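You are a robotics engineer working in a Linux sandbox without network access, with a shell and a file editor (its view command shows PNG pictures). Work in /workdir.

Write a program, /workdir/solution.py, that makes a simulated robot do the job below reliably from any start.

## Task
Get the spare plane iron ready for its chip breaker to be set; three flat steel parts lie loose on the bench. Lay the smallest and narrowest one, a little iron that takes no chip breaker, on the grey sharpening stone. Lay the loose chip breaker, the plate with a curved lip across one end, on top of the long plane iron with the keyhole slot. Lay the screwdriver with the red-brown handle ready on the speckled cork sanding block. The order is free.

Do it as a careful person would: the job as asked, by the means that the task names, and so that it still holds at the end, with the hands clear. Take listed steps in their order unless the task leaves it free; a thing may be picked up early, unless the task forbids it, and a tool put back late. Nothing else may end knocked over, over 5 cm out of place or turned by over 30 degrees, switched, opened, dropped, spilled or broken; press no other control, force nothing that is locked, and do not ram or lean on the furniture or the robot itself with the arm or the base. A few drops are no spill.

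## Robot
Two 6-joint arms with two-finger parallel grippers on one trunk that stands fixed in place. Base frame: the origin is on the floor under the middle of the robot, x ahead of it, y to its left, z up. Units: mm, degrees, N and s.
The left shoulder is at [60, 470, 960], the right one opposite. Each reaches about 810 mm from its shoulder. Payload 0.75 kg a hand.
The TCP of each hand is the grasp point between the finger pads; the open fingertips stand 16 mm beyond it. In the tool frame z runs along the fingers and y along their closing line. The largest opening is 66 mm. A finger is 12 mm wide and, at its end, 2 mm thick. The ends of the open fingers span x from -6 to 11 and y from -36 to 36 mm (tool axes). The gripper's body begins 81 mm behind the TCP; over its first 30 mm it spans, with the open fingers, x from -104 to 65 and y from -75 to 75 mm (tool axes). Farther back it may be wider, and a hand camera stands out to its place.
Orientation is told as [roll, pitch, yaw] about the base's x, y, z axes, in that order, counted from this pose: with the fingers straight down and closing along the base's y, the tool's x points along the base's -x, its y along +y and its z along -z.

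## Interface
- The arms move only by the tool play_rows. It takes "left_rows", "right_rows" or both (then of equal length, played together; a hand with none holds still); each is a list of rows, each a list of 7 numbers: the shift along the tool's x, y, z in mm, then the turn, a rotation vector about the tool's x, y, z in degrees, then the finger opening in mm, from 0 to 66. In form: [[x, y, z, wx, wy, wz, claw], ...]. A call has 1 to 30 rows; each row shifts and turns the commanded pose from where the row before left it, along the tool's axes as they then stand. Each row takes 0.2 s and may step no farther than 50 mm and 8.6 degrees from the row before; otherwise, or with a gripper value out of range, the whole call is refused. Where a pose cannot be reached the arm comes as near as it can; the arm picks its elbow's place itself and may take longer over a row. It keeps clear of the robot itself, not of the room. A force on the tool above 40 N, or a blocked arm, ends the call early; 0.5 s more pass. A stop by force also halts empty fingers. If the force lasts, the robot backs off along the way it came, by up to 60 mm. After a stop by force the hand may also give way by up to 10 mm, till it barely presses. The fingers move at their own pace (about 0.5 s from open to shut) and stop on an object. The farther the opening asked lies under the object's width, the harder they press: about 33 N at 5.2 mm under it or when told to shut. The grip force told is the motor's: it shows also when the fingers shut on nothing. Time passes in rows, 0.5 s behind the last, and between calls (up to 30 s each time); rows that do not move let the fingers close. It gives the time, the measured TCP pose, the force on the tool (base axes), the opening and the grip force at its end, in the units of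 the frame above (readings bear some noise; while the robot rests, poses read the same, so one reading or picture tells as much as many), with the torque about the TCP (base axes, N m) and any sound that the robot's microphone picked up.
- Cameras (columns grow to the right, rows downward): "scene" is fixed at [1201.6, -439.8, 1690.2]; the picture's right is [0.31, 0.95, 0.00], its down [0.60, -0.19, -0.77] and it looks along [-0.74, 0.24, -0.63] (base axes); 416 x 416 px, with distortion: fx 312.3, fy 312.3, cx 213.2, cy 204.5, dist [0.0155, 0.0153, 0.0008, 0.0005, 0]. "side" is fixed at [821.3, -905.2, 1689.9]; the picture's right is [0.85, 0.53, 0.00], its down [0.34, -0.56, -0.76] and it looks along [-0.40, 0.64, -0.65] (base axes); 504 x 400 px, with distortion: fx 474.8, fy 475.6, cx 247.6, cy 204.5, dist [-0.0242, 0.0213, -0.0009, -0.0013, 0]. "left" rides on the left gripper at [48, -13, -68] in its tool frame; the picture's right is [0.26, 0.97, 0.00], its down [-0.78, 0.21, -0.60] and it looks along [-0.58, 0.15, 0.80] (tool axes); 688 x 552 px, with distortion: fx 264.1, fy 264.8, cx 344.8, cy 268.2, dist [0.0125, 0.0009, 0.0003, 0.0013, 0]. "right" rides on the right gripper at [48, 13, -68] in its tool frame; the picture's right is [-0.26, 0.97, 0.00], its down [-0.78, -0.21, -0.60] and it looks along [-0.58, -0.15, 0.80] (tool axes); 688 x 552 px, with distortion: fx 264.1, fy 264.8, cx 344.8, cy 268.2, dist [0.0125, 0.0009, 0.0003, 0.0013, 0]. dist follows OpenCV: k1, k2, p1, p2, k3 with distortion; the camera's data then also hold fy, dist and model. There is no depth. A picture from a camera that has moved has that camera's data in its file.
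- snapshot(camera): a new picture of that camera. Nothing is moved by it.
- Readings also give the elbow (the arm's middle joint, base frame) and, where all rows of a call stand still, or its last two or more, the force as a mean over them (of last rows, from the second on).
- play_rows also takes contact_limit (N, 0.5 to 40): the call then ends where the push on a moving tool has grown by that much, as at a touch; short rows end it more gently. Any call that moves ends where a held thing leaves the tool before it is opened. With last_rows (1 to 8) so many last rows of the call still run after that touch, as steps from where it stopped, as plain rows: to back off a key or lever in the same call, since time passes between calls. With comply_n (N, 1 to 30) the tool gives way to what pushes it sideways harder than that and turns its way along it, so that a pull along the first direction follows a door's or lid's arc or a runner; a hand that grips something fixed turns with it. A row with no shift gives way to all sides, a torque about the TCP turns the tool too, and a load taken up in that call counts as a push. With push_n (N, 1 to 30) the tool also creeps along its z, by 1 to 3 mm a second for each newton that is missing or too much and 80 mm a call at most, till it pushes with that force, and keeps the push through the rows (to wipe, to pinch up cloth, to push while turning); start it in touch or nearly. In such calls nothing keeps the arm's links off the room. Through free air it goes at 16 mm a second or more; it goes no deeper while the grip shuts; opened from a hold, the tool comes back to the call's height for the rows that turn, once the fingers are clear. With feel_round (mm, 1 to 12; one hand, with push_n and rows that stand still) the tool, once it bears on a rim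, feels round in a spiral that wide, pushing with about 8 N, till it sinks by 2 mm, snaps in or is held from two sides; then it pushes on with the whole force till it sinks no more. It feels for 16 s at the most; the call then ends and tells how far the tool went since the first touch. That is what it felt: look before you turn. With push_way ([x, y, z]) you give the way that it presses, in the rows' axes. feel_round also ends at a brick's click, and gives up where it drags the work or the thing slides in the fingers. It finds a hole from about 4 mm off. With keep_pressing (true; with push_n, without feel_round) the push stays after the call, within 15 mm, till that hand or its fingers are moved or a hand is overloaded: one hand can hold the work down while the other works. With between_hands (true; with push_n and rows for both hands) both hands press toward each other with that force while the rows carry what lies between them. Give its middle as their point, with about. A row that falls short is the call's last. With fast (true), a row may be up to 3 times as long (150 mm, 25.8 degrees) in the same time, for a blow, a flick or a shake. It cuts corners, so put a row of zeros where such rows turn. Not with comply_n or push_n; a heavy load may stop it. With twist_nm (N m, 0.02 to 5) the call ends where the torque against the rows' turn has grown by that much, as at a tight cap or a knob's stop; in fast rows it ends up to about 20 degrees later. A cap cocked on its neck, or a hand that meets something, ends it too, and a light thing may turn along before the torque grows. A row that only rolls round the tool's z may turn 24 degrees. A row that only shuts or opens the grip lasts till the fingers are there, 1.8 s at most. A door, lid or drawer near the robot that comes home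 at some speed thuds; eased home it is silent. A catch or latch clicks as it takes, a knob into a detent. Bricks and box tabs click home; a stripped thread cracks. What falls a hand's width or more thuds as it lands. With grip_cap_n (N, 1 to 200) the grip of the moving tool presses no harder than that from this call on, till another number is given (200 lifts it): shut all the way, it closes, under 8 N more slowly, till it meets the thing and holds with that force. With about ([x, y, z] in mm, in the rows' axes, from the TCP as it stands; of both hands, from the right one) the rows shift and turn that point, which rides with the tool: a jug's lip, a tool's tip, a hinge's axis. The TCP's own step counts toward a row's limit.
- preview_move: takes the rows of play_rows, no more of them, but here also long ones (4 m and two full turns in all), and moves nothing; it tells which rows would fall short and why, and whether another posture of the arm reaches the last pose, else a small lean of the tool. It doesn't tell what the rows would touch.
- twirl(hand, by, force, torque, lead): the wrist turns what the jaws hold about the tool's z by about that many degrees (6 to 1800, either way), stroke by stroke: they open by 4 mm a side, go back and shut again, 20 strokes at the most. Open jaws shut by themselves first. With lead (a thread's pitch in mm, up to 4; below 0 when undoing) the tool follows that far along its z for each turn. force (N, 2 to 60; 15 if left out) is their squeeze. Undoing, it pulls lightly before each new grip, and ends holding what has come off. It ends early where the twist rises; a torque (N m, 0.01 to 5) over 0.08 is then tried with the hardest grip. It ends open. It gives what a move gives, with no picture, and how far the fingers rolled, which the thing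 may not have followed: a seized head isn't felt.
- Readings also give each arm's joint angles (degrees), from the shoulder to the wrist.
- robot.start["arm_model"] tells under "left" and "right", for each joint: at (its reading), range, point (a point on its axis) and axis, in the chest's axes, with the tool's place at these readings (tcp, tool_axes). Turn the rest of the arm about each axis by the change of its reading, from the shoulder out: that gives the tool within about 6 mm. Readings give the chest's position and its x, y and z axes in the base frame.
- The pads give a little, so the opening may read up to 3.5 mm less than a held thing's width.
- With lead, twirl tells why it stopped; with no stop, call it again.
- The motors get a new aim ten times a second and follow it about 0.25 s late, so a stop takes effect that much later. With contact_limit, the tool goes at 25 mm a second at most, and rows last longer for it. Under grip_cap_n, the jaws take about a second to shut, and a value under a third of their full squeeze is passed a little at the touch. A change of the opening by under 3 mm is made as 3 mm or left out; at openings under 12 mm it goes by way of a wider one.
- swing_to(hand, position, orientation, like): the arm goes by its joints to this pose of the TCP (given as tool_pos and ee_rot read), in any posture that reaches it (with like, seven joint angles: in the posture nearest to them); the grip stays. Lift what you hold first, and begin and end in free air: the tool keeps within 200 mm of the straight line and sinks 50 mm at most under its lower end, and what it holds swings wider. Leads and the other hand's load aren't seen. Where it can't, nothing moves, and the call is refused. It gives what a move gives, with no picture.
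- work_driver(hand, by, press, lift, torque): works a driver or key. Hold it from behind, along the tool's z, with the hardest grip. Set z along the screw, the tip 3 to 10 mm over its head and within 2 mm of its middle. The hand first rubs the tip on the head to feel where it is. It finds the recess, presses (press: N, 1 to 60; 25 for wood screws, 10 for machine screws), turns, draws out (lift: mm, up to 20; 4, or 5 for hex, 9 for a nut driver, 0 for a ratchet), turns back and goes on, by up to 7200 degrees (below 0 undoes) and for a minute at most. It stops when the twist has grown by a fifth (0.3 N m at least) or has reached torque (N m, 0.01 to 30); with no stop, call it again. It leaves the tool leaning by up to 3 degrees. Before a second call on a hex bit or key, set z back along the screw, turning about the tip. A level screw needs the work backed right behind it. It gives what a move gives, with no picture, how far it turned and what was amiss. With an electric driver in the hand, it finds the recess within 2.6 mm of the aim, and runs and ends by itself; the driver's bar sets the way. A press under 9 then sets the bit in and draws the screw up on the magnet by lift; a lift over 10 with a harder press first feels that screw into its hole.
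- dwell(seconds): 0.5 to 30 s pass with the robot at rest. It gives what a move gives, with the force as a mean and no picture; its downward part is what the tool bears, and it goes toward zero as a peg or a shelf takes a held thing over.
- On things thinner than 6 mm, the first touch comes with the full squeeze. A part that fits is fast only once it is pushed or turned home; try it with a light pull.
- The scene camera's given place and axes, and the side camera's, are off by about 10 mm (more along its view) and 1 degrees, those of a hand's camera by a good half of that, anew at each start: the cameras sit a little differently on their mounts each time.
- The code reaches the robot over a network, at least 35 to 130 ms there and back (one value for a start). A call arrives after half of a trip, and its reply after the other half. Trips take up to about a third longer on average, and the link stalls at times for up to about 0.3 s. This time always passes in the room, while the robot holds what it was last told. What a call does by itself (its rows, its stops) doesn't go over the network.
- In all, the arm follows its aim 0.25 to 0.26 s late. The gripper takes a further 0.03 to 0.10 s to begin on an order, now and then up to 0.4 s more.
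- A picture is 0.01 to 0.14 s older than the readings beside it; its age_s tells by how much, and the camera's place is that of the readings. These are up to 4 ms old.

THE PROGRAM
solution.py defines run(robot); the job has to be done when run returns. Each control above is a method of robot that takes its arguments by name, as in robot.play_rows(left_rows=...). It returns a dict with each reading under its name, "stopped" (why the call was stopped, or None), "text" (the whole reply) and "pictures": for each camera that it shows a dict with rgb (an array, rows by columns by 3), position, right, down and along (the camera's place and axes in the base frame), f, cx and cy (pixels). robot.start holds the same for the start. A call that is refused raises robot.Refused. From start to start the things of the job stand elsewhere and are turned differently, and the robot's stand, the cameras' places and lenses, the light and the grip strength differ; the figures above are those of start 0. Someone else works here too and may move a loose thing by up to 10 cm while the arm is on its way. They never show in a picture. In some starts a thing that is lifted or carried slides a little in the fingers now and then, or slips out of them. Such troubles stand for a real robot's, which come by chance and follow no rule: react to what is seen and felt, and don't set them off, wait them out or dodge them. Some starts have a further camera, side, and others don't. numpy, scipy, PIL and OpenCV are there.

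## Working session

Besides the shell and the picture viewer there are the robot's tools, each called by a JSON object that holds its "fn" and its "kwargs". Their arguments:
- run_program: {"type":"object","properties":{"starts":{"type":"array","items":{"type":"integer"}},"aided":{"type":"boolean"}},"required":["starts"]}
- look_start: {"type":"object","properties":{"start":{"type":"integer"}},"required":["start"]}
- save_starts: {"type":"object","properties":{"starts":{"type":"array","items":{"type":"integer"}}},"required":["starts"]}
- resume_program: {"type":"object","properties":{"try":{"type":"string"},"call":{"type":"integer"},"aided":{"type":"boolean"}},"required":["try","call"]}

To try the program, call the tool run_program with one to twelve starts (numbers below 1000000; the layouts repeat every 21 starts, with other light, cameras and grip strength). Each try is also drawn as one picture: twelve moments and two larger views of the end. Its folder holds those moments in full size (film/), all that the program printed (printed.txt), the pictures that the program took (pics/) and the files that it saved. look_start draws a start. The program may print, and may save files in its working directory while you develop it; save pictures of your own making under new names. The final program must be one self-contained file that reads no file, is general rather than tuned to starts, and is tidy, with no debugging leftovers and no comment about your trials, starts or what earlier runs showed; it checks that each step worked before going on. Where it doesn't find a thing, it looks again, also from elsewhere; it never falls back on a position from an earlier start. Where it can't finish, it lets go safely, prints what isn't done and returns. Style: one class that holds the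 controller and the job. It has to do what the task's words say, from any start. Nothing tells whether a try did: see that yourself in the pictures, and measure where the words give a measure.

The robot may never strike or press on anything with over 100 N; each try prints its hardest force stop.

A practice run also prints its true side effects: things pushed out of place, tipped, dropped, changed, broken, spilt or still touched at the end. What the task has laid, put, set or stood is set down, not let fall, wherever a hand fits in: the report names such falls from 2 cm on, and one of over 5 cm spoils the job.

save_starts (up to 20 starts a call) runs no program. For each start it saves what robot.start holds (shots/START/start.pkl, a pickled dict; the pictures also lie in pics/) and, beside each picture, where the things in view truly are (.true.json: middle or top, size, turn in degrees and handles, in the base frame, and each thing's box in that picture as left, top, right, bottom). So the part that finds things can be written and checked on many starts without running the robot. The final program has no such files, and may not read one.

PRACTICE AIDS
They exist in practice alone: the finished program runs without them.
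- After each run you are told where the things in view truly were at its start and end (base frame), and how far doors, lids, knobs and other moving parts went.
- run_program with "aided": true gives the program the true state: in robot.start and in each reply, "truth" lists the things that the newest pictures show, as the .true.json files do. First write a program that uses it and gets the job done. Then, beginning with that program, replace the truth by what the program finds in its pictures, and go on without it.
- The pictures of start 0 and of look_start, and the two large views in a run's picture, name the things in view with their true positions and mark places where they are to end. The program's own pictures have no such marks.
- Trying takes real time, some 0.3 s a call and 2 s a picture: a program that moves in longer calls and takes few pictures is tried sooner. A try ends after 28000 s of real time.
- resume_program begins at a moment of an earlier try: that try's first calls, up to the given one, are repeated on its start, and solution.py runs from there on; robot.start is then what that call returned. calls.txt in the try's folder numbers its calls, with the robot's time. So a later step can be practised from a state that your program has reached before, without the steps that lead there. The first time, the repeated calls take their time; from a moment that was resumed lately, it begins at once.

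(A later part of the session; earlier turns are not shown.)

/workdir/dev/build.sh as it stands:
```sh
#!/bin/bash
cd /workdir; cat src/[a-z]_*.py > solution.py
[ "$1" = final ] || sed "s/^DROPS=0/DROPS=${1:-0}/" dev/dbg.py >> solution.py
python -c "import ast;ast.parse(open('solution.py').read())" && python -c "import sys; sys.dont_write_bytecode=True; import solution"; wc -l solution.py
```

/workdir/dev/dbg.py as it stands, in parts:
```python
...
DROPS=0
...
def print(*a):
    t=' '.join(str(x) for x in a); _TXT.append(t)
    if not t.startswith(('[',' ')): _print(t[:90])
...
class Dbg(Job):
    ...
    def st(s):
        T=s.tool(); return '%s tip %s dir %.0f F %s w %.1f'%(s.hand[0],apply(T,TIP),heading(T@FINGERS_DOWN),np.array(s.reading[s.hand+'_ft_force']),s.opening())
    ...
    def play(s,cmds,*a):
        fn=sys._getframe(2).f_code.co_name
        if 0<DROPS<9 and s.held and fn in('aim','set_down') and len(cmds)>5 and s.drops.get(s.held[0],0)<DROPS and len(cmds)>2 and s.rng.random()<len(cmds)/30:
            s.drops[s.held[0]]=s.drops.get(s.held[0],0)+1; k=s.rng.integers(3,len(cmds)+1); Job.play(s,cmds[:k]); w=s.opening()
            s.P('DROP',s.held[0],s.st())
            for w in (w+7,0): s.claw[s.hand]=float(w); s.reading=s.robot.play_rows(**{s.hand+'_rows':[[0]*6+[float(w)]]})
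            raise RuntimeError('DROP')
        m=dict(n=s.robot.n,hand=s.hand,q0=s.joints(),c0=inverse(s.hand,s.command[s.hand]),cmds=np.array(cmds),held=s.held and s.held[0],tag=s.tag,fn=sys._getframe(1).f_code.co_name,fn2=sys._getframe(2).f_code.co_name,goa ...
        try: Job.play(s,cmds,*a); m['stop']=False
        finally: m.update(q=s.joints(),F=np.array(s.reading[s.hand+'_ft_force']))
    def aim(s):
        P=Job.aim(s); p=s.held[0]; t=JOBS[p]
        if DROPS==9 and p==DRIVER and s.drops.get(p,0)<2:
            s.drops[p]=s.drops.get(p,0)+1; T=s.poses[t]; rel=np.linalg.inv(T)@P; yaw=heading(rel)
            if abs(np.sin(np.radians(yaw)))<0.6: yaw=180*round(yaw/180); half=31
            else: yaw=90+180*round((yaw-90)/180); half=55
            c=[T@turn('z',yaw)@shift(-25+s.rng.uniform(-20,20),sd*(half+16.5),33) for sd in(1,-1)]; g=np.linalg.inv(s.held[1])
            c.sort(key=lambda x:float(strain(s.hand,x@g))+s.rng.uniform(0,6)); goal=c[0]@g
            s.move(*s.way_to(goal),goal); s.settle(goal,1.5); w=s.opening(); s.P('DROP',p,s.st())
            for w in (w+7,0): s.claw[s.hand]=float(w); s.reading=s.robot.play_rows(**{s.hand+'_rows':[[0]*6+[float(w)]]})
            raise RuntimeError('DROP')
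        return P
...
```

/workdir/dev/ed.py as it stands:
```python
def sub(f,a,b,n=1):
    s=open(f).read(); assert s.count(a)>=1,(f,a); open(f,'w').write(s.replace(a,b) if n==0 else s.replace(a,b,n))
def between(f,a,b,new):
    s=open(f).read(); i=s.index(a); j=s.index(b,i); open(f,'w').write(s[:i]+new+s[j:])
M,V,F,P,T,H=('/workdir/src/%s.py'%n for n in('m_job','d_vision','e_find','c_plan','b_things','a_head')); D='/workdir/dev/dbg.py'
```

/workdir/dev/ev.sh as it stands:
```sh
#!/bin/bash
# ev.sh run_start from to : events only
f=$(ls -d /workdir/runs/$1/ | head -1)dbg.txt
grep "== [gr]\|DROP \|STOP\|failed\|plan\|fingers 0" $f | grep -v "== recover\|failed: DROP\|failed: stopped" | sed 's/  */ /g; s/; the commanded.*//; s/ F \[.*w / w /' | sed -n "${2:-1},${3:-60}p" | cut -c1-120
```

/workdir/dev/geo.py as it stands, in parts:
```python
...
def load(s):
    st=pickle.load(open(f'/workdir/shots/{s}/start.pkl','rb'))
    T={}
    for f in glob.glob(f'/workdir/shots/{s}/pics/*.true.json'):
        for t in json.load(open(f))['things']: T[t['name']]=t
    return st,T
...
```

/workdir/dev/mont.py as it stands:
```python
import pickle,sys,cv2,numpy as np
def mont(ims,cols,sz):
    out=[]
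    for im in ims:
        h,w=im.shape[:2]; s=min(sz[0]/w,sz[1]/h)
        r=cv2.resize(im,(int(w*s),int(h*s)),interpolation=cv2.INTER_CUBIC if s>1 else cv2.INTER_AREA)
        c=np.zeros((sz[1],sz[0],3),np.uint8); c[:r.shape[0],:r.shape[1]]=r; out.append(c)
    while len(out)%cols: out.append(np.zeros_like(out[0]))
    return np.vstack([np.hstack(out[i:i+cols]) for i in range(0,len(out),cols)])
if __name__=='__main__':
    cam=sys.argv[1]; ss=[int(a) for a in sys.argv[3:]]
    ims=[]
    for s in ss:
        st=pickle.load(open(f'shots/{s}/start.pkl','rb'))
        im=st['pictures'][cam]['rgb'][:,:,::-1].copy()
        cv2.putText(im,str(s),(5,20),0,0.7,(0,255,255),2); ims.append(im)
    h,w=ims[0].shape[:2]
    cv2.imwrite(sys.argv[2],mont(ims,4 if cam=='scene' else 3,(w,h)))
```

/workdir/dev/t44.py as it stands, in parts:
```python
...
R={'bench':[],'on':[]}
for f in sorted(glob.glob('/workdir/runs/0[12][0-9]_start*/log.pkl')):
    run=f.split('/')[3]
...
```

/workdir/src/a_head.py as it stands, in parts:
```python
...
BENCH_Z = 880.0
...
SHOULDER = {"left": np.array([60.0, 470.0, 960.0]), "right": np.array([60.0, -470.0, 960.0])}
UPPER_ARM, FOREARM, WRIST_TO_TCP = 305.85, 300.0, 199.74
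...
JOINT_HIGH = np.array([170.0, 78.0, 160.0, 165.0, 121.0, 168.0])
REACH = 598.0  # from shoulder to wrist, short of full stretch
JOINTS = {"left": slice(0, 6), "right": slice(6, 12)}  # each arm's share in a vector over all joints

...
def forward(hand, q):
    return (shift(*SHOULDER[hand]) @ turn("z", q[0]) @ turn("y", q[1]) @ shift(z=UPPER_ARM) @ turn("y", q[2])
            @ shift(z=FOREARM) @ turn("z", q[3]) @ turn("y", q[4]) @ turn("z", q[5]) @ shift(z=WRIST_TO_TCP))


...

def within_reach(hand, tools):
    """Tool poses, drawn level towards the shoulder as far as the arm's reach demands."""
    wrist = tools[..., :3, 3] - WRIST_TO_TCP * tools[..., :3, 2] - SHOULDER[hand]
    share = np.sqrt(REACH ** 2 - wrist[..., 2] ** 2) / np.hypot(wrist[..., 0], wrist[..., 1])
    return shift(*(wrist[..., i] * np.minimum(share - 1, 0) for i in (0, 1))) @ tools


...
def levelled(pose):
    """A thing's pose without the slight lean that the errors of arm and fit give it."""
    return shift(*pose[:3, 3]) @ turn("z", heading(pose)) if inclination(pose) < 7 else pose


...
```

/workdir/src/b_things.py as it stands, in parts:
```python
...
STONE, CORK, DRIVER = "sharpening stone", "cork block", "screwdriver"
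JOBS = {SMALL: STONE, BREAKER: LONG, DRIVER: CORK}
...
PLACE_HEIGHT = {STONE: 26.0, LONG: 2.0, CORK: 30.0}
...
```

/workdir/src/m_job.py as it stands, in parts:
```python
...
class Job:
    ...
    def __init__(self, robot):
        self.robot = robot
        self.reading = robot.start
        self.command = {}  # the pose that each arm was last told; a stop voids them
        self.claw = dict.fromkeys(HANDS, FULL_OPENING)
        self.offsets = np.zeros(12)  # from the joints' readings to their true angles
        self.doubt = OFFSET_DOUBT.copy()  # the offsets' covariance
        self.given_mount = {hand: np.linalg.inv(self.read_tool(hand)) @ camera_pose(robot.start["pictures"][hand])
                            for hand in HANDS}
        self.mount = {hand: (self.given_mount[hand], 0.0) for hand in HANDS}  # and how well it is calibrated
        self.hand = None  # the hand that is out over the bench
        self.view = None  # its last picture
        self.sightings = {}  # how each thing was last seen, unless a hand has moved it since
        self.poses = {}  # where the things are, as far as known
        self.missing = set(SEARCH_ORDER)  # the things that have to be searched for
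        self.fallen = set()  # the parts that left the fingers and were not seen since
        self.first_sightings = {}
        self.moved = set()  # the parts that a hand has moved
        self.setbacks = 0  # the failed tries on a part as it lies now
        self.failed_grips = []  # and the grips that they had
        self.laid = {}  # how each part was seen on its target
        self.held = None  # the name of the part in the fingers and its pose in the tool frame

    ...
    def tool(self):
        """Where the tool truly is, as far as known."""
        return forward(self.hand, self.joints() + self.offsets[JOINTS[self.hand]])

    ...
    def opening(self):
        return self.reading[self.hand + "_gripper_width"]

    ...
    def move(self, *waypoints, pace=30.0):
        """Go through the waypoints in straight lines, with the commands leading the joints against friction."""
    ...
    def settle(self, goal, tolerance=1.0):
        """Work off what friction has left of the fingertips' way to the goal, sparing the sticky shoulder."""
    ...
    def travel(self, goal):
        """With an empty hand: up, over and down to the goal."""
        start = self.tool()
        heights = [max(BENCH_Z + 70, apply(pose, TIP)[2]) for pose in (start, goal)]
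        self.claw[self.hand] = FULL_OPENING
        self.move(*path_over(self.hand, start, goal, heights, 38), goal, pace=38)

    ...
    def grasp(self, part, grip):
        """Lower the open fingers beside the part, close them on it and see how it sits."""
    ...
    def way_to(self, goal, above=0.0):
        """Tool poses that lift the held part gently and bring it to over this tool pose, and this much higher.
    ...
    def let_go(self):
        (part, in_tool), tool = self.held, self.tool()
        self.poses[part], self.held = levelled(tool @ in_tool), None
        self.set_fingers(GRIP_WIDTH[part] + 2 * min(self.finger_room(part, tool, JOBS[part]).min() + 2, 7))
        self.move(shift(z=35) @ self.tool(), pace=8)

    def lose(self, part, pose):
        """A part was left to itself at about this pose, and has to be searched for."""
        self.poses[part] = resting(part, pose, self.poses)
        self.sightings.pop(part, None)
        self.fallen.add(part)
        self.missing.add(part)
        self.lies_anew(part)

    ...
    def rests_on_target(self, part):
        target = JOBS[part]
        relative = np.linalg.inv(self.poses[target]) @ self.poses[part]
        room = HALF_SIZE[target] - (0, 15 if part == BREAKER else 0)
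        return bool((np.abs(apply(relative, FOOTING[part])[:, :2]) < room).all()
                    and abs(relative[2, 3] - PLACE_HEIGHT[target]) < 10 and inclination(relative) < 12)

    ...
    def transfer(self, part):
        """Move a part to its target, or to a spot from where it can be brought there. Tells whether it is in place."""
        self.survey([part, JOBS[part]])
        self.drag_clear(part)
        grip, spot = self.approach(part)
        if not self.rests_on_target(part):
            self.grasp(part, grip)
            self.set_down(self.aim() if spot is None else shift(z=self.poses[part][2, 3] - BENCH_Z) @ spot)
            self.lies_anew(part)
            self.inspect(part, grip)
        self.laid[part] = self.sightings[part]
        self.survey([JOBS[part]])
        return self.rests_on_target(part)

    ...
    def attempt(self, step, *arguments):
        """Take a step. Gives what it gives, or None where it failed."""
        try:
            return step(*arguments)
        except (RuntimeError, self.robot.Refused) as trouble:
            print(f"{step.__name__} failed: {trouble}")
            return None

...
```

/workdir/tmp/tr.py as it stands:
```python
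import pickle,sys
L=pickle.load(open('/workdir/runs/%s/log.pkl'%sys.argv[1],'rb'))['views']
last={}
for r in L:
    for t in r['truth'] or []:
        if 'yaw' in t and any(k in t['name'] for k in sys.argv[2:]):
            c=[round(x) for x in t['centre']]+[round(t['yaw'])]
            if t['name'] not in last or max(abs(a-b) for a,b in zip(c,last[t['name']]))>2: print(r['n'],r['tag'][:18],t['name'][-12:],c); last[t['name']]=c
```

{"fn": "run_program", "kwargs": {"starts": [87,88,89,90,91,94], "aided": true}}

```text
start 87: the program ran to its end; ended at 275 s after 204 calls; force stops 0; side effects: none; picture: runs/023_start87/film.png
truly, at the start (base frame, mm): block plane iron middle [473.0, -13.0, 881.0], turned 161.0 degrees; diamond sharpening stone middle [598.0, -221.0, 893.0], turned -89.0 degrees; spare chip breaker middle [440.0, 123.0, 888.0], turned 0.0 degrees; spare iron middle [504.0, -82.0, 881.0], turned -63.0 degrees; chip breaker screwdriver middle [421.0, 274.0, 890.0], turned -56.0 degrees; sanding block middle [601.0, 100.0, 895.0], turned -144.0 degrees; spare chip breaker screw middle [440.0, 142.0, 883.0], turned to 179.9 degrees (shut 0.0, open 180.0); smoothing plane lateral lever middle [515.0, -465.0, 985.0], turned to 0.0 degrees (shut -24.0, open 24.0); beeswax block middle [560.0, 400.0, 891.0], turned 70.0 degrees; smoothing plane cam lever middle [512.0, -488.0, 988.0], turned to -0.0 degrees (shut 0.0, open 95.0); jack plane lateral lever middle [616.0, -442.0, 986.0], turned to 0.0 degrees (shut -24.0, open 24.0); smoothing plane iron middle [508.0, -509.0, 950.0], turned -8.0 degrees; smoothing plane middle [507.0, -516.0, 942.0], turned -8.0 degrees; jack plane cam lever middle [613.0, -465.0, 988.0],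 turned to -0.0 degrees (shut 0.0, open 95.0); smoothing plane lever cap middle [505.0, -535.0, 939.0], turned -8.0 degrees; smoothing plane chip breaker middle [505.0, -533.0, 932.0], turned -8.0 degrees
truly, at the end (base frame, mm): block plane iron middle [590.0, -215.0, 907.0], turned 90.0 degrees; diamond sharpening stone middle [598.0, -221.0, 893.0], turned -89.0 degrees; spare chip breaker middle [499.0, -96.0, 891.0], turned -64.0 degrees; spare iron middle [508.0, -90.0, 881.0], turned -62.0 degrees; chip breaker screwdriver middle [606.0, 86.0, 920.0], turned 86.0 degrees; sanding block middle [601.0, 100.0, 895.0], turned -144.0 degrees; smoothing plane lateral lever middle [515.0, -465.0, 985.0], turned to 0.0 degrees (shut -24.0, open 24.0); smoothing plane cam lever middle [512.0, -488.0, 988.0], turned to -0.0 degrees (shut 0.0, open 95.0); smoothing plane iron middle [508.0, -509.0, 950.0], turned -8.0 degrees; smoothing plane lever cap middle [505.0, -535.0, 939.0], turned -8.0 degrees; smoothing plane middle [507.0, -516.0, 942.0], turned -8.0 degrees; smoothing plane depth wheel middle [510.0, -496.0, 914.0], turned to 60.0 degrees (shut -120.0, open 240.0); smoothing plane chip breaker middle [505.0, -533.0, 932.0], turned -8.0 degrees; jack plane cam lever middle [613.0, -465.0, 988.0], turned to -0.0 degrees (shut 0.0, open 95.0); beeswax block middle [560.0, 400.0, 891.0], turned 70.0 degrees; jack plane iron middle [609.0, -485.0, 950.0], turned -9.0 degrees
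truly, parts that move: spare chip breaker screw turns from 0 (shut) to 180 (open) degrees: 179.9 at the start, 177.9 to 179.9 on the way, 178.2 at the end; smoothing plane lateral lever turns from -24 (shut) to 24 (open) degrees: 0 at the start, 0 to 0 on the way, 0 at the end; smoothing plane cam lever turns from 0 (shut) to 95 (open) degrees: -0 at the start, -0 to -0 on the way, -0 at the end; jack plane lateral lever turns from -24 (shut) to 24 (open) degrees: 0 at the start, 0 to 0 on the way, 0 at the end; jack plane cam lever turns from 0 (shut) to 95 (open) degrees: -0 at the start, -0 to -0 on the way, -0 at the end; smoothing plane depth wheel turns from -120 (shut) to 240 (open) degrees: 60 at the start, 60 to 60 on the way, 60 at the end; short jack plane cam lever turns from 0 (shut) to 95 (open) degrees: -0 at the start, -0 to -0 on the way, -0 at the end; short jack plane depth wheel turns from -120 (shut) to 240 (open) degrees: 60 at the start, 60 to 60 on the way, 60 at the end
transfer failed: DROP
transfer failed: stopped in row 6 (right hand): the held thing left the tool
transfer failed: stopped in row 10 (right hand): the held thing left the tool
transfer failed: it has moved
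transfer failed: DROP
transfer failed: DROP
transfer failed: DROP
transfer failed: DROP
done

start 88: the program ran to its end; ended at 313 s after 244 calls; force stops 0; side effects: none; picture: runs/023_start88/film.png
truly, at the start (base frame, mm): block plane iron middle [490.0, -2.0, 881.0], turned -53.0 degrees; diamond sharpening stone middle [540.0, -220.0, 893.0], turned 90.0 degrees; spare chip breaker middle [440.0, 123.0, 888.0], turned 0.0 degrees; spare iron middle [504.0, -82.0, 881.0], turned -63.0 degrees; chip breaker screwdriver middle [422.0, 312.0, 890.0], turned 51.0 degrees; sanding block middle [550.0, 138.0, 895.0], turned -176.0 degrees; spare chip breaker screw middle [440.0, 142.0, 883.0], turned to 179.9 degrees (shut 0.0, open 180.0); smoothing plane lever cap middle [505.0, -535.0, 939.0], turned -8.0 degrees; smoothing plane chip breaker middle [505.0, -533.0, 932.0], turned -8.0 degrees; smoothing plane iron middle [508.0, -509.0, 950.0], turned -8.0 degrees; poplar batten middle [549.0, -636.0, 884.0], turned -7.0 degrees; smoothing plane cam lever middle [512.0, -488.0, 988.0], turned to -0.0 degrees (shut 0.0, open 95.0); smoothing plane middle [507.0, -516.0, 942.0], turned -8.0 degrees; smoothing plane depth wheel middle [510.0, -496.0, 914.0], turned to 60.0 degrees (shut -120.0, open 240.0); smoothing plane lateral lever middle [515.0, -465.0, 985.0], turned to 0.0 degrees (shut -24.0, open 24.0); jack plane lever cap middle [605.0, -511.0, 939.0], turned -9.0 degrees
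truly, at the end (base frame, mm): block plane iron middle [540.0, -215.0, 907.0], turned -90.0 degrees; diamond sharpening stone middle [540.0, -220.0, 893.0], turned 90.0 degrees; spare chip breaker middle [494.0, -99.0, 890.0], turned -62.0 degrees; spare iron middle [503.0, -95.0, 881.0], turned -62.0 degrees; chip breaker screwdriver middle [562.0, 139.0, 920.0], turned 85.0 degrees; sanding block middle [550.0, 138.0, 895.0], turned -176.0 degrees; smoothing plane lateral lever middle [515.0, -465.0, 985.0], turned to 0.0 degrees (shut -24.0, open 24.0); smoothing plane cam lever middle [512.0, -488.0, 988.0], turned to -0.0 degrees (shut 0.0, open 95.0); smoothing plane iron middle [508.0, -509.0, 950.0], turned -8.0 degrees; smoothing plane lever cap middle [505.0, -535.0, 939.0], turned -8.0 degrees; smoothing plane middle [507.0, -516.0, 942.0], turned -8.0 degrees; smoothing plane depth wheel middle [510.0, -496.0, 914.0], turned to 60.0 degrees (shut -120.0, open 240.0); smoothing plane chip breaker middle [505.0, -533.0, 932.0], turned -8.0 degrees; jack plane cam lever middle [613.0, -465.0, 988.0], turned to -0.0 degrees (shut 0.0, open 95.0); jack plane lateral lever middle [616.0, -442.0, 986.0], turned to 0.0 degrees (shut -24.0, open 24.0); beeswax block middle [560.0, 400.0, 891.0], turned 70.0 degrees
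truly, parts that move: spare chip breaker screw turns from 0 (shut) to 180 (open) degrees: 179.9 at the start, 178.8 to 179.9 on the way, 178.9 at the end; smoothing plane cam lever turns from 0 (shut) to 95 (open) degrees: -0 at the start, -0 to -0 on the way, -0 at the end; smoothing plane depth wheel turns from -120 (shut) to 240 (open) degrees: 60 at the start, 60 to 60 on the way, 60 at the end; smoothing plane lateral lever turns from -24 (shut) to 24 (open) degrees: 0 at the start, 0 to 0 on the way, 0 at the end; jack plane cam lever turns from 0 (shut) to 95 (open) degrees: -0 at the start, -0 to -0 on the way, -0 at the end; jack plane lateral lever turns from -24 (shut) to 24 (open) degrees: 0 at the start, 0 to 0 on the way, 0 at the end; jack plane depth wheel turns from -120 (shut) to 240 (open) degrees: 60 at the start, 60 to 60 on the way, 60 at the end; short jack plane cam lever turns from 0 (shut) to 95 (open) degrees: -0 at the start, -0 to -0 on the way, -0 at the end
transfer failed: DROP
transfer failed: stopped in row 5 (right hand): the held thing left the tool
transfer failed: DROP
transfer failed: stopped in row 6 (right hand): the held thing left the tool
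transfer failed: stopped in row 3 (right hand): the held thing left the tool
transfer failed: stopped in row 7 (right hand): the held thing left the tool
transfer failed: DROP
done

start 89: the program ran to its end; ended at 405 s after 314 calls; force stops 3, the hardest at 40 N; side effects: none; picture: runs/023_start89/film.png
truly, at the start (base frame, mm): block plane iron middle [434.0, -74.0, 881.0], turned -13.0 degrees; diamond sharpening stone middle [518.0, -266.0, 893.0], turned -83.0 degrees; spare chip breaker middle [440.0, 73.0, 888.0], turned 0.0 degrees; spare iron middle [504.0, -132.0, 881.0], turned -63.0 degrees; chip breaker screwdriver middle [405.0, 277.0, 890.0], turned 51.0 degrees; sanding block middle [626.0, 109.0, 895.0], turned 0.0 degrees; spare chip breaker screw middle [440.0, 92.0, 883.0], turned to 179.9 degrees (shut 0.0, open 180.0); beeswax block middle [560.0, 350.0, 891.0], turned 70.0 degrees; smoothing plane lateral lever middle [515.0, -515.0, 985.0], turned to 0.0 degrees (shut -24.0, open 24.0)
truly, at the end (base frame, mm): block plane iron middle [522.0, -271.0, 907.0], turned 100.0 degrees; diamond sharpening stone middle [519.0, -272.0, 893.0], turned -80.0 degrees; spare chip breaker middle [497.0, -136.0, 890.0], turned -63.0 degrees; spare iron middle [504.0, -132.0, 881.0], turned -63.0 degrees; chip breaker screwdriver middle [637.0, 105.0, 920.0], turned 68.0 degrees; sanding block middle [626.0, 109.0, 895.0], turned 0.0 degrees; smoothing plane lateral lever middle [515.0, -515.0, 985.0], turned to 0.0 degrees (shut -24.0, open 24.0); smoothing plane cam lever middle [512.0, -538.0, 988.0], turned to -0.0 degrees (shut 0.0, open 95.0); smoothing plane iron middle [508.0, -559.0, 950.0], turned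 -8.0 degrees; smoothing plane depth wheel middle [510.0, -546.0, 914.0], turned to 60.0 degrees (shut -120.0, open 240.0); smoothing plane middle [507.0, -566.0, 942.0], turned -8.0 degrees; smoothing plane lever cap middle [505.0, -585.0, 939.0], turned -8.0 degrees; smoothing plane chip breaker middle [505.0, -583.0, 932.0], turned -8.0 degrees; jack plane cam lever middle [613.0, -515.0, 988.0], turned to -0.0 degrees (shut 0.0, open 95.0); beeswax block middle [560.0, 350.0, 891.0], turned 70.0 degrees; jack plane iron middle [609.0, -535.0, 950.0], turned -9.0 degrees
truly, parts that move: spare chip breaker screw turns from 0 (shut) to 180 (open) degrees: 179.9 at the start, 177.5 to 179.9 on the way, 178.1 at the end; smoothing plane lateral lever turns from -24 (shut) to 24 (open) degrees: 0 at the start, 0 to 0 on the way, 0 at the end; smoothing plane depth wheel turns from -120 (shut) to 240 (open) degrees: 60 at the start, 60 to 60 on the way, 60 at the end; jack plane cam lever turns from 0 (shut) to 95 (open) degrees: -0 at the start, -0 to -0 on the way, -0 at the end; jack plane depth wheel turns from -120 (shut) to 240 (open) degrees: 60 at the start, 60 to 60 on the way, 60 at the end; smoothing plane cam lever turns from 0 (shut) to 95 (open) degrees: -0 at the start, -0 to -0 on the way, -0 at the end; jack plane lateral lever turns from -24 (shut) to 24 (open) degrees: 0 at the start, 0 to 0 on the way, 0 at the end; short jack plane depth wheel turns from -120 (shut) to 240 (open) degrees: 60 at the start, 60 to 60 on the way, 60 at the end
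transfer failed: stopped in row 19 (right hand): the held thing left the tool
transfer failed: the fingers don't get down beside it
transfer failed: it isn't in the fingers
transfer failed: the fingers don't get down beside it
transfer failed: DROP
transfer failed: DROP
transfer failed: DROP
transfer failed: it has moved
transfer failed: DROP
transfer failed: stopped in row 3 (right hand): the force on the tool passed its limit at 
transfer failed: DROP
done

start 90: the program ran to its end; ended at 192 s after 138 calls; force stops 1, the hardest at 40 N; side effects: none; picture: runs/023_start90/film.png
truly, at the start (base frame, mm): block plane iron middle [481.0, -13.0, 881.0], turned -105.0 degrees; diamond sharpening stone middle [522.0, -223.0, 893.0], turned 84.0 degrees; spare chip breaker middle [440.0, 123.0, 888.0], turned 0.0 degrees; spare iron middle [504.0, -82.0, 881.0], turned -63.0 degrees; chip breaker screwdriver middle [392.0, 306.0, 890.0], turned 108.0 degrees; sanding block middle [553.0, 158.0, 895.0], turned -61.0 degrees; spare chip breaker screw middle [440.0, 142.0, 883.0], turned to 179.9 degrees (shut 0.0, open 180.0); smoothing plane lateral lever middle [515.0, -465.0, 985.0], turned to 0.0 degrees (shut -24.0, open 24.0); smoothing plane cam lever middle [512.0, -488.0, 988.0], turned to -0.0 degrees (shut 0.0, open 95.0); jack plane lateral lever middle [616.0, -442.0, 986.0], turned to 0.0 degrees (shut -24.0, open 24.0); smoothing plane depth wheel middle [510.0, -496.0, 914.0], turned to 60.0 degrees (shut -120.0, open 240.0); smoothing plane iron middle [508.0, -509.0, 950.0], turned -8.0 degrees; smoothing plane middle [507.0, -516.0, 942.0], turned -8.0 degrees; jack plane cam lever middle [613.0, -465.0, 988.0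], turned to -0.0 degrees (shut 0.0, open 95.0)
truly, at the end (base frame, mm): block plane iron middle [513.0, -208.0, 907.0], turned -96.0 degrees; diamond sharpening stone middle [522.0, -223.0, 893.0], turned 83.0 degrees; spare chip breaker middle [499.0, -93.0, 891.0], turned -63.0 degrees; spare iron middle [504.0, -82.0, 881.0], turned -63.0 degrees; chip breaker screwdriver middle [559.0, 156.0, 920.0], turned 31.0 degrees; sanding block middle [553.0, 158.0, 895.0], turned -61.0 degrees; smoothing plane cam lever middle [512.0, -488.0, 988.0], turned to -0.0 degrees (shut 0.0, open 95.0); smoothing plane iron middle [508.0, -509.0, 950.0], turned -8.0 degrees; smoothing plane lever cap middle [505.0, -535.0, 939.0], turned -8.0 degrees; smoothing plane middle [507.0, -516.0, 942.0], turned -8.0 degrees; smoothing plane depth wheel middle [510.0, -496.0, 914.0], turned to 60.0 degrees (shut -120.0, open 240.0); smoothing plane chip breaker middle [505.0, -533.0, 932.0], turned -8.0 degrees; jack plane cam lever middle [613.0, -465.0, 988.0], turned to -0.0 degrees (shut 0.0, open 95.0); beeswax block middle [560.0, 400.0, 891.0], turned 70.0 degrees; jack plane iron middle [609.0, -485.0, 950.0], turned -9.0 degrees; jack plane lever cap middle [605.0, -511.0, 939.0], turned -9.0 degrees
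truly, parts that move: spare chip breaker screw turns from 0 (shut) to 180 (open) degrees: 179.9 at the start, 177 to 179.9 on the way, 177 at the end; smoothing plane lateral lever turns from -24 (shut) to 24 (open) degrees: 0 at the start, 0 to 0 on the way, 0 at the end; smoothing plane cam lever turns from 0 (shut) to 95 (open) degrees: -0 at the start, -0 to -0 on the way, -0 at the end; jack plane lateral lever turns from -24 (shut) to 24 (open) degrees: 0 at the start, 0 to 0 on the way, 0 at the end; smoothing plane depth wheel turns from -120 (shut) to 240 (open) degrees: 60 at the start, 60 to 60 on the way, 60 at the end; jack plane cam lever turns from 0 (shut) to 95 (open) degrees: -0 at the start, -0 to -0 on the way, -0 at the end; short jack plane depth wheel turns from -120 (shut) to 240 (open) degrees: 60 at the start, 60 to 60 on the way, 60 at the end; short jack plane cam lever turns from 0 (shut) to 95 (open) degrees: -0 at the start, -0 to -0 on the way, -0 at the end
transfer failed: DROP
transfer failed: DROP
transfer failed: DROP
f failed: stopped in row 3 (left hand): the held thing left the tool
done

start 91: the program ran to its end; ended at 173 s after 120 calls; force stops 0; side effects: none; picture: runs/023_start91/film.png
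truly, at the start (base frame, mm): block plane iron middle [545.0, -34.0, 881.0], turned -48.0 degrees; diamond sharpening stone middle [540.0, -270.0, 893.0], turned 90.0 degrees; spare chip breaker middle [440.0, 73.0, 888.0], turned 0.0 degrees; spare iron middle [504.0, -132.0, 881.0], turned -63.0 degrees; chip breaker screwdriver middle [457.0, 343.0, 890.0], turned 150.0 degrees; sanding block middle [558.0, 107.0, 895.0], turned -55.0 degrees; spare chip breaker screw middle [440.0, 92.0, 883.0], turned to 179.9 degrees (shut 0.0, open 180.0); smoothing plane lever cap middle [505.0, -585.0, 939.0], turned -8.0 degrees; smoothing plane chip breaker middle [505.0, -583.0, 932.0], turned -8.0 degrees; smoothing plane iron middle [508.0, -559.0, 950.0], turned -8.0 degrees; smoothing plane cam lever middle [512.0, -538.0, 988.0], turned to -0.0 degrees (shut 0.0, open 95.0); poplar batten middle [549.0, -686.0, 884.0], turned -7.0 degrees; smoothing plane middle [507.0, -566.0, 942.0], turned -8.0 degrees; smoothing plane lateral lever middle [515.0, -515.0, 985.0], turned to 0.0 degrees (shut -24.0, open 24.0); jack plane lever cap middle [605.0, -561.0, 939.0], turned -9.0 degrees; jack plane chip breaker middle [606.0, -558.0, 933.0], turned -9.0 degrees
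truly, at the end (base frame, mm): block plane iron middle [541.0, -270.0, 907.0], turned -90.0 degrees; diamond sharpening stone middle [540.0, -270.0, 893.0], turned 90.0 degrees; spare chip breaker middle [497.0, -133.0, 891.0], turned -63.0 degrees; spare iron middle [504.0, -132.0, 881.0], turned -63.0 degrees; chip breaker screwdriver middle [559.0, 106.0, 920.0], turned 36.0 degrees; sanding block middle [558.0, 107.0, 895.0], turned -54.0 degrees; smoothing plane lateral lever middle [515.0, -515.0, 985.0], turned to 0.0 degrees (shut -24.0, open 24.0); smoothing plane cam lever middle [512.0, -538.0, 988.0], turned to -0.0 degrees (shut 0.0, open 95.0); smoothing plane iron middle [508.0, -559.0, 950.0], turned -8.0 degrees; smoothing plane depth wheel middle [510.0, -546.0, 914.0], turned to 60.0 degrees (shut -120.0, open 240.0); smoothing plane middle [507.0, -566.0, 942.0], turned -8.0 degrees; smoothing plane lever cap middle [505.0, -585.0, 939.0], turned -8.0 degrees; jack plane lateral lever middle [616.0, -492.0, 986.0], turned to 0.0 degrees (shut -24.0, open 24.0); smoothing plane chip breaker middle [505.0, -583.0, 932.0], turned -8.0 degrees; jack plane cam lever middle [613.0, -515.0, 988.0], turned to -0.0 degrees (shut 0.0, open 95.0); beeswax block middle [560.0, 350.0, 891.0], turned 70.0 degrees
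truly, parts that move: spare chip breaker screw turns from 0 (shut) to 180 (open) degrees: 179.9 at the start, 178.2 to 180 on the way, 178.2 at the end; smoothing plane cam lever turns from 0 (shut) to 95 (open) degrees: -0 at the start, -0 to -0 on the way, -0 at the end; smoothing plane lateral lever turns from -24 (shut) to 24 (open) degrees: 0 at the start, 0 to 0 on the way, 0 at the end; jack plane lateral lever turns from -24 (shut) to 24 (open) degrees: 0 at the start, 0 to 0 on the way, 0 at the end; jack plane cam lever turns from 0 (shut) to 95 (open) degrees: -0 at the start, -0 to -0 on the way, -0 at the end; smoothing plane depth wheel turns from -120 (shut) to 240 (open) degrees: 60 at the start, 60 to 60 on the way, 60 at the end; short jack plane cam lever turns from 0 (shut) to 95 (open) degrees: -0 at the start, -0 to -0 on the way, -0 at the end; short jack plane depth wheel turns from -120 (shut) to 240 (open) degrees: 60 at the start, 60 to 60 on the way, 60 at the end
transfer failed: DROP
transfer failed: DROP
transfer failed: DROP
done

start 94: the program ran to its end; ended at 157 s after 100 calls; force stops 0; side effects: none; picture: runs/023_start94/film.png
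truly, at the start (base frame, mm): block plane iron middle [499.0, -67.0, 881.0], turned -89.0 degrees; diamond sharpening stone middle [509.0, -256.0, 893.0], turned 85.0 degrees; spare chip breaker middle [440.0, 73.0, 888.0], turned 0.0 degrees; spare iron middle [504.0, -132.0, 881.0], turned -63.0 degrees; chip breaker screwdriver middle [361.0, 248.0, 890.0], turned 12.0 degrees; sanding block middle [554.0, 27.0, 895.0], turned -21.0 degrees; spare chip breaker screw middle [440.0, 92.0, 883.0], turned to 179.9 degrees (shut 0.0, open 180.0); beeswax block middle [560.0, 350.0, 891.0], turned 70.0 degrees; smoothing plane cam lever middle [512.0, -538.0, 988.0], turned to -0.0 degrees (shut 0.0, open 95.0)
truly, at the end (base frame, mm): block plane iron middle [509.0, -255.0, 907.0], turned -96.0 degrees; diamond sharpening stone middle [509.0, -256.0, 893.0], turned 84.0 degrees; spare chip breaker middle [495.0, -133.0, 891.0], turned -63.0 degrees; spare iron middle [504.0, -132.0, 881.0], turned -63.0 degrees; chip breaker screwdriver middle [567.0, 24.0, 920.0], turned 58.0 degrees; sanding block middle [554.0, 27.0, 895.0], turned -21.0 degrees; smoothing plane lateral lever middle [515.0, -515.0, 985.0], turned to 0.0 degrees (shut -24.0, open 24.0); smoothing plane cam lever middle [512.0, -538.0, 988.0], turned to -0.0 degrees (shut 0.0, open 95.0); smoothing plane iron middle [508.0, -559.0, 950.0], turned -8.0 degrees; smoothing plane depth wheel middle [510.0, -546.0, 914.0], turned to 60.0 degrees (shut -120.0, open 240.0); smoothing plane middle [507.0, -566.0, 942.0], turned -8.0 degrees; smoothing plane lever cap middle [505.0, -585.0, 939.0], turned -8.0 degrees; smoothing plane chip breaker middle [505.0, -583.0, 932.0], turned -8.0 degrees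; jack plane cam lever middle [613.0, -515.0, 988.0], turned to -0.0 degrees (shut 0.0, open 95.0); beeswax block middle [560.0, 350.0, 891.0], turned 70.0 degrees; jack plane iron middle [609.0, -535.0, 950.0], turned -9.0 degrees
truly, parts that move: spare chip breaker screw turns from 0 (shut) to 180 (open) degrees: 179.9 at the start, 179 to 179.9 on the way, 179 at the end; smoothing plane cam lever turns from 0 (shut) to 95 (open) degrees: -0 at the start, -0 to -0 on the way, -0 at the end; smoothing plane depth wheel turns from -120 (shut) to 240 (open) degrees: 60 at the start, 60 to 60 on the way, 60 at the end; jack plane lateral lever turns from -24 (shut) to 24 (open) degrees: 0 at the start, 0 to 0 on the way, 0 at the end; smoothing plane lateral lever turns from -24 (shut) to 24 (open) degrees: 0 at the start, 0 to 0 on the way, 0 at the end; jack plane cam lever turns from 0 (shut) to 95 (open) degrees: -0 at the start, -0 to -0 on the way, -0 at the end; short jack plane cam lever turns from 0 (shut) to 95 (open) degrees: -0 at the start, -0 to -0 on the way, -0 at the end; short jack plane depth wheel turns from -120 (shut) to 240 (open) degrees: 60 at the start, 60 to 60 on the way, 60 at the end
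transfer failed: DROP
transfer failed: stopped in row 7 (left hand): the held thing left the tool
done
```

```bash
cd /workdir; dev/ev.sh 023_start89 1 26; python tmp/tr.py 023_start89 "block plane" stone; dev/ev.sh 023_start89 1 100 | grep -B3 -A6 "force" | head -30
```

```text
 plan little iron 0.0 right [ 0. 10. 0.] None
 plan little iron -2.0 right [ 0. 10. 0.] None
[ 9 15.0] == grasp little iron
[ 17 23.5] fingers 0.0 r tip [431.5 -71.5 880.6] dir 76 w 34.2
 STOP stopped in row 19 (right hand): the held thing left the tool
 plan little iron 20.1 right [180. 5. -30.] None
 plan little iron 2.9 right [180. 5. -20.] None
[ 25 41.0] == grasp little iron
transfer failed: the fingers don't get down beside it
 plan little iron 7.3 right [ 0. 25. -20.] None
 plan little iron 23.3 right [ 0. 20. -20.] None
[ 45 67.1] == grasp little iron
[ 67 88.3] fingers 0.0 r tip [ 421.3 -214.3 883.1] dir 16 w 0.0
transfer failed: it isn't in the fingers
 plan little iron 10.4 right [ 0. 10. 0.] None
 plan little iron 13.6 right [ 0. 15. -10.] None
[ 72 98.1] == grasp little iron
transfer failed: the fingers don't get down beside it
 plan little iron 317.0 right [180. 5. 30.] None
 plan little iron 17.9 right [180. 5. 10.] None
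[ 93 126.1] == grasp little iron
[112 145.5] fingers 0.0 r tip [ 452.3 -221.4 890.3] dir -173 w 33.4
[114 152.0] DROP little iron r tip [ 465.3 -253.7 933.7] dir 61 w 33.4
 plan little iron 0.0 right [180. 5. 0.] None
 plan little iron -2.0 right [180. 5. 0.] None
[121 162.7] == grasp little iron
4 survey  k plane iron [434, -74, 881, -13]
4 survey  pening stone [518, -266, 893, -83]
23 survey  k plane iron [443, -213, 890, -83]
70 survey  k plane iron [444, -225, 891, -80]
70 survey  pening stone [519, -272, 893, -80]
119 survey  k plane iron [472, -247, 907, 154]
132 grasp little iron k plane iron [477, -250, 907, 153]
138 survey  k plane iron [474, -251, 907, 143]
152 aim  k plane iron [458, -253, 932, 100]
158 inspect little iro k plane iron [522, -271, 907, 100]
 plan chip breaker 7.1 right [ 0. 35. -20.] None
 plan chip breaker 5.3 right [ 0. 35. -20.] None
[201 258.5] == grasp chip breaker
 STOP stopped in row 3 (right hand): the force on the tool passed its limit at 40 N (the readings are from after the sto
 STOP stopped in row 3 (right hand): the force on the tool passed its limit at 40 N (the readings are from after the sto
 STOP stopped in row 3 (right hand): the force on the tool passed its limit at 40 N (the readings are from after the sto
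 plan chip breaker 7.6 left [180. 25. 0.] [447.7 0. 90. ]
 plan chip breaker 5.3 left [180. 25. 0.] [445.8 0. 90. ]
[213 278.1] == grasp chip breaker
[235 299.9] fingers 0.0 l tip [492.1 90.9 882.6] dir -118 w 49.8
 plan chip breaker 1.5 right [ 0. 25. 0.] None
 plan chip breaker -0.5 right [ 0. 25. 0.] None
```

```bash
cd /workdir/dev; cat > t46.py <<'E'
from lib import *
rows=[];stops=[]
for f in sorted(glob.glob('/workdir/runs/0[12][0-9]_start*/log.pkl')):
    run=f.split('/')[3]
    if int(run[:3])<15: continue
    L=pickle.load(open(f,'rb')); txt=open(f.replace('log.pkl','dbg.txt')).read()
    M=L['moves']
    for i,m in enumerate(M):
        if len(m['cmds'])==0: continue
        c=np.vstack([m['c0'],m['cmds']]); d=np.diff(c,axis=0)
        if m['fn']=='play' and M[i-1]['fn']!='play':
            p=M[i-1]; c=np.vstack([p['c0'],p['cmds']]); print('STOP',run,p['n'],p['tag'],p['fn2'],p['hand'],'elbow',c[:5,2],'sh',c[:5,1],'w',c[:5,4])
        if not m['stop']:
            T=forward(m['hand'],m['q']); w=T[:3,3]-WRIST_TO_TCP*T[:3,2]-SHOULDER[m['hand']]; w/=np.linalg.norm(w)
            rows.append([m['q'][2],np.sign(d[-1,1]),np.sign(d[-1,2]),m['F']@w,np.linalg.norm(m['F']),min(abs(d[-1,1]),abs(d[-1,2]))])
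R=np.array(rows); R=R[R[:,5]>0.1]
for lo,hi in ((20,30),(30,35),(35,40),(40,45),(45,52),(52,65),(65,90)):
    out='%d-%d'%(lo,hi)
    for s in(-1,1):
        for e in(-1,1):
            k=(R[:,0]>=lo)&(R[:,0]<hi)&(R[:,1]==s)&(R[:,2]==e)
            out+='  | sh%+d el%+d n=%3d '%(s,e,k.sum())+('Fr %5.1f max|F| %4.1f'%(R[k,3].mean(),R[k,4].max()) if k.any() else ' '*20)
    print(out)
E
python t46.py
```

```text
STOP 016_start53 260 set_down  settle left elbow [25.87 25.64] sh [61.4  61.31] w [68.24 68.24]
STOP 019_start63 55 grasp screwdriver settle left elbow [62.26 65.4 ] sh [43.02 44.04] w [51.38 48.45]
STOP 022_start93 117 grasp chip breaker grasp right elbow [17.93 20.22 22.42] sh [66.2  63.85 63.39] w [70.47 68.79 67.26]
STOP 023_start89 202 grasp chip breaker grasp right elbow [21.45 23.82 25.76] sh [63.53 61.11 60.83] w [59.34 57.6  55.78]
20-30  | sh-1 el-1 n= 57 Fr  -2.6 max|F| 32.5  | sh-1 el+1 n= 27 Fr  29.3 max|F| 40.7  | sh+1 el-1 n= 48 Fr -31.3 max|F| 37.5  | sh+1 el+1 n= 58 Fr   1.4 max|F| 29.2
30-35  | sh-1 el-1 n= 73 Fr   0.4 max|F| 33.0  | sh-1 el+1 n= 25 Fr  28.6 max|F| 36.0  | sh+1 el-1 n= 31 Fr -28.2 max|F| 36.2  | sh+1 el+1 n=102 Fr   3.8 max|F| 29.3
35-40  | sh-1 el-1 n=140 Fr  -2.4 max|F| 30.9  | sh-1 el+1 n= 33 Fr  29.3 max|F| 34.1  | sh+1 el-1 n=172 Fr -26.4 max|F| 34.4  | sh+1 el+1 n=145 Fr   4.4 max|F| 33.5
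40-45  | sh-1 el-1 n= 96 Fr  -1.9 max|F| 28.6  | sh-1 el+1 n= 31 Fr  28.7 max|F| 33.9  | sh+1 el-1 n= 53 Fr -25.0 max|F| 30.6  | sh+1 el+1 n=189 Fr   5.6 max|F| 27.1
45-52  | sh-1 el-1 n= 97 Fr  -3.2 max|F| 20.0  | sh-1 el+1 n= 48 Fr  24.4 max|F| 31.7  | sh+1 el-1 n= 88 Fr -23.5 max|F| 29.3  | sh+1 el+1 n=224 Fr   6.0 max|F| 31.6
52-65  | sh-1 el-1 n=141 Fr  -2.8 max|F| 14.4  | sh-1 el+1 n= 67 Fr  20.1 max|F| 27.6  | sh+1 el-1 n=174 Fr -20.2 max|F| 26.6  | sh+1 el+1 n=280 Fr   5.4 max|F| 33.8
65-90  | sh-1 el-1 n=262 Fr  -4.6 max|F| 21.3  | sh-1 el+1 n=442 Fr  15.3 max|F| 24.4  | sh+1 el-1 n=173 Fr -16.9 max|F| 25.2  | sh+1 el+1 n=449 Fr   6.0 max|F| 30.1
```

```bash
cd /workdir; cat > dev/t47.py <<'E'
import glob,re
for f in sorted(glob.glob('/workdir/runs/0[12][0-9]_start*/dbg.txt')):
    L=open(f).read().split('\n'); last={}; cur=None; z=None
    for l in L:
        m=re.search(r'== grasp (.*)',l)
        if m: cur=m.group(1).strip()
        if 'fingers 0.0' in l: last[cur]='held'
        m=re.search(r'tip \[\s*(\S+)\s+(\S+)\s+(\S+?)\s*\] dir',l)
        if m: z=m.group(3)
        if re.search(r'fingers [1-9]',l) and last.get(cur)=='held': last[cur]='laid'
        if re.search(r'\] DROP ',l): last[cur]='DROP z='+z
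        if 'STOP' in l and 'left the tool' in l: last[cur]='slip'
    bad={k:v for k,v in last.items() if v!='laid'}
    if bad: print(f.split('/')[3],bad,L[-3][:40])
E
python dev/t47.py; ls runs/023_start90; cat runs/023_start90/printed.txt | head
```

```text
010_start12 {'chip breaker': 'slip'} not done: chip breaker
011_start3 {'chip breaker': 'slip'} not done: chip breaker
012_start21 {'screwdriver': 'DROP z=933.3'} not done: little iron
012_start26 {'little iron': 'DROP z=926.6'} done
012_start30 {'chip breaker': 'DROP z=928.9', 'screwdriver': 'DROP z=948.6'} not done: chip breaker, screwdriver
016_start39 {'chip breaker': 'DROP z=943.8'} not done: little iron, chip breaker
016_start41 {'little iron': 'slip'} not done: little iron
019_start80 {'screwdriver': 'DROP z=919.'} not done: screwdriver
020_start63 {'screwdriver': 'DROP z=918.8'} not done: screwdriver
021_start74 {'screwdriver': 'DROP z=919.8'} not done: screwdriver
023_start87 {'chip breaker': 'DROP z=910.7'} done
023_start90 {'chip breaker': 'DROP z=892.6', 'screwdriver': 'slip'} done
023_start91 {'little iron': 'DROP z=913.1'} done
023_start94 {'little iron': 'DROP z=923.'} done
calls.txt
dbg.txt
film
film.png
log.pkl
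pics
printed.txt
solution.py
transfer failed: DROP
transfer failed: DROP
transfer failed: DROP
f failed: stopped in row 3 (left hand): the held thing left the tool
done
```

```bash
cd /workdir/dev; python - <<'E'
from ed import *
sub(M,"""        self.first_sightings = {}
""","""        self.dropped = set()  # the parts that fell from a height and were not set down since
        self.first_sightings = {}
""")
sub(M,"""        self.poses[part], self.held = levelled(tool @ in_tool), None
""","""        self.poses[part], self.held = levelled(tool @ in_tool), None
        self.dropped.discard(part)
""")
sub(M,"""        self.sightings.pop(part, None)
        self.fallen.add(part)
""","""        if pose[2, 3] > BENCH_Z + PLACE_HEIGHT[JOBS[part]] + 15:
            self.dropped.add(part)
        self.sightings.pop(part, None)
        self.fallen.add(part)
""")
sub(M,"""        if not self.rests_on_target(part):
            self.grasp(part, grip)""","""        if part in self.dropped or not self.rests_on_target(part):
            self.grasp(part, grip)""")
sub(M,"""        start = self.tool()
        heights = [max(BENCH_Z + 70""","""        start, goal = self.tool(), within_reach(self.hand, goal, EASY_REACH)
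        heights = [max(BENCH_Z + 70""")
sub(H,"""REACH = 598.0  # from shoulder to wrist, short of full stretch
""","""REACH, EASY_REACH = 598.0, 586.0  # from shoulder to wrist: short of full stretch, and for looking
""")
sub(H,"def within_reach(hand, tools):","def within_reach(hand, tools, reach=REACH):")
sub(H,"np.sqrt(REACH ** 2 - wrist","np.sqrt(reach ** 2 - wrist")
sub(M,"except (RuntimeError, self.robot.Refused) as trouble:","except (RuntimeError, ValueError, self.robot.Refused) as trouble:")
sub(D,"0<DROPS<9 and","0<DROPS<8 and")
sub(D,"""        if DROPS==9 and p==DRIVER""","""        if DROPS==8 and not s.drops.get(p):
            s.drops[p]=1; goal=P@np.linalg.inv(s.held[1]); s.move(*s.way_to(goal,10)); s.settle(s.way_to(goal,10)[-1],2); w=s.opening(); s.P('DROP',p,s.st())
            for w in (w+7,0): s.claw[s.hand]=float(w); s.reading=s.robot.play_rows(**{s.hand+'_rows':[[0]*6+[float(w)]]})
            raise RuntimeError('DROP')
        if DROPS==9 and p==DRIVER""")
E
cd ..; dev/build.sh 8
```

```text
1537 solution.py
```

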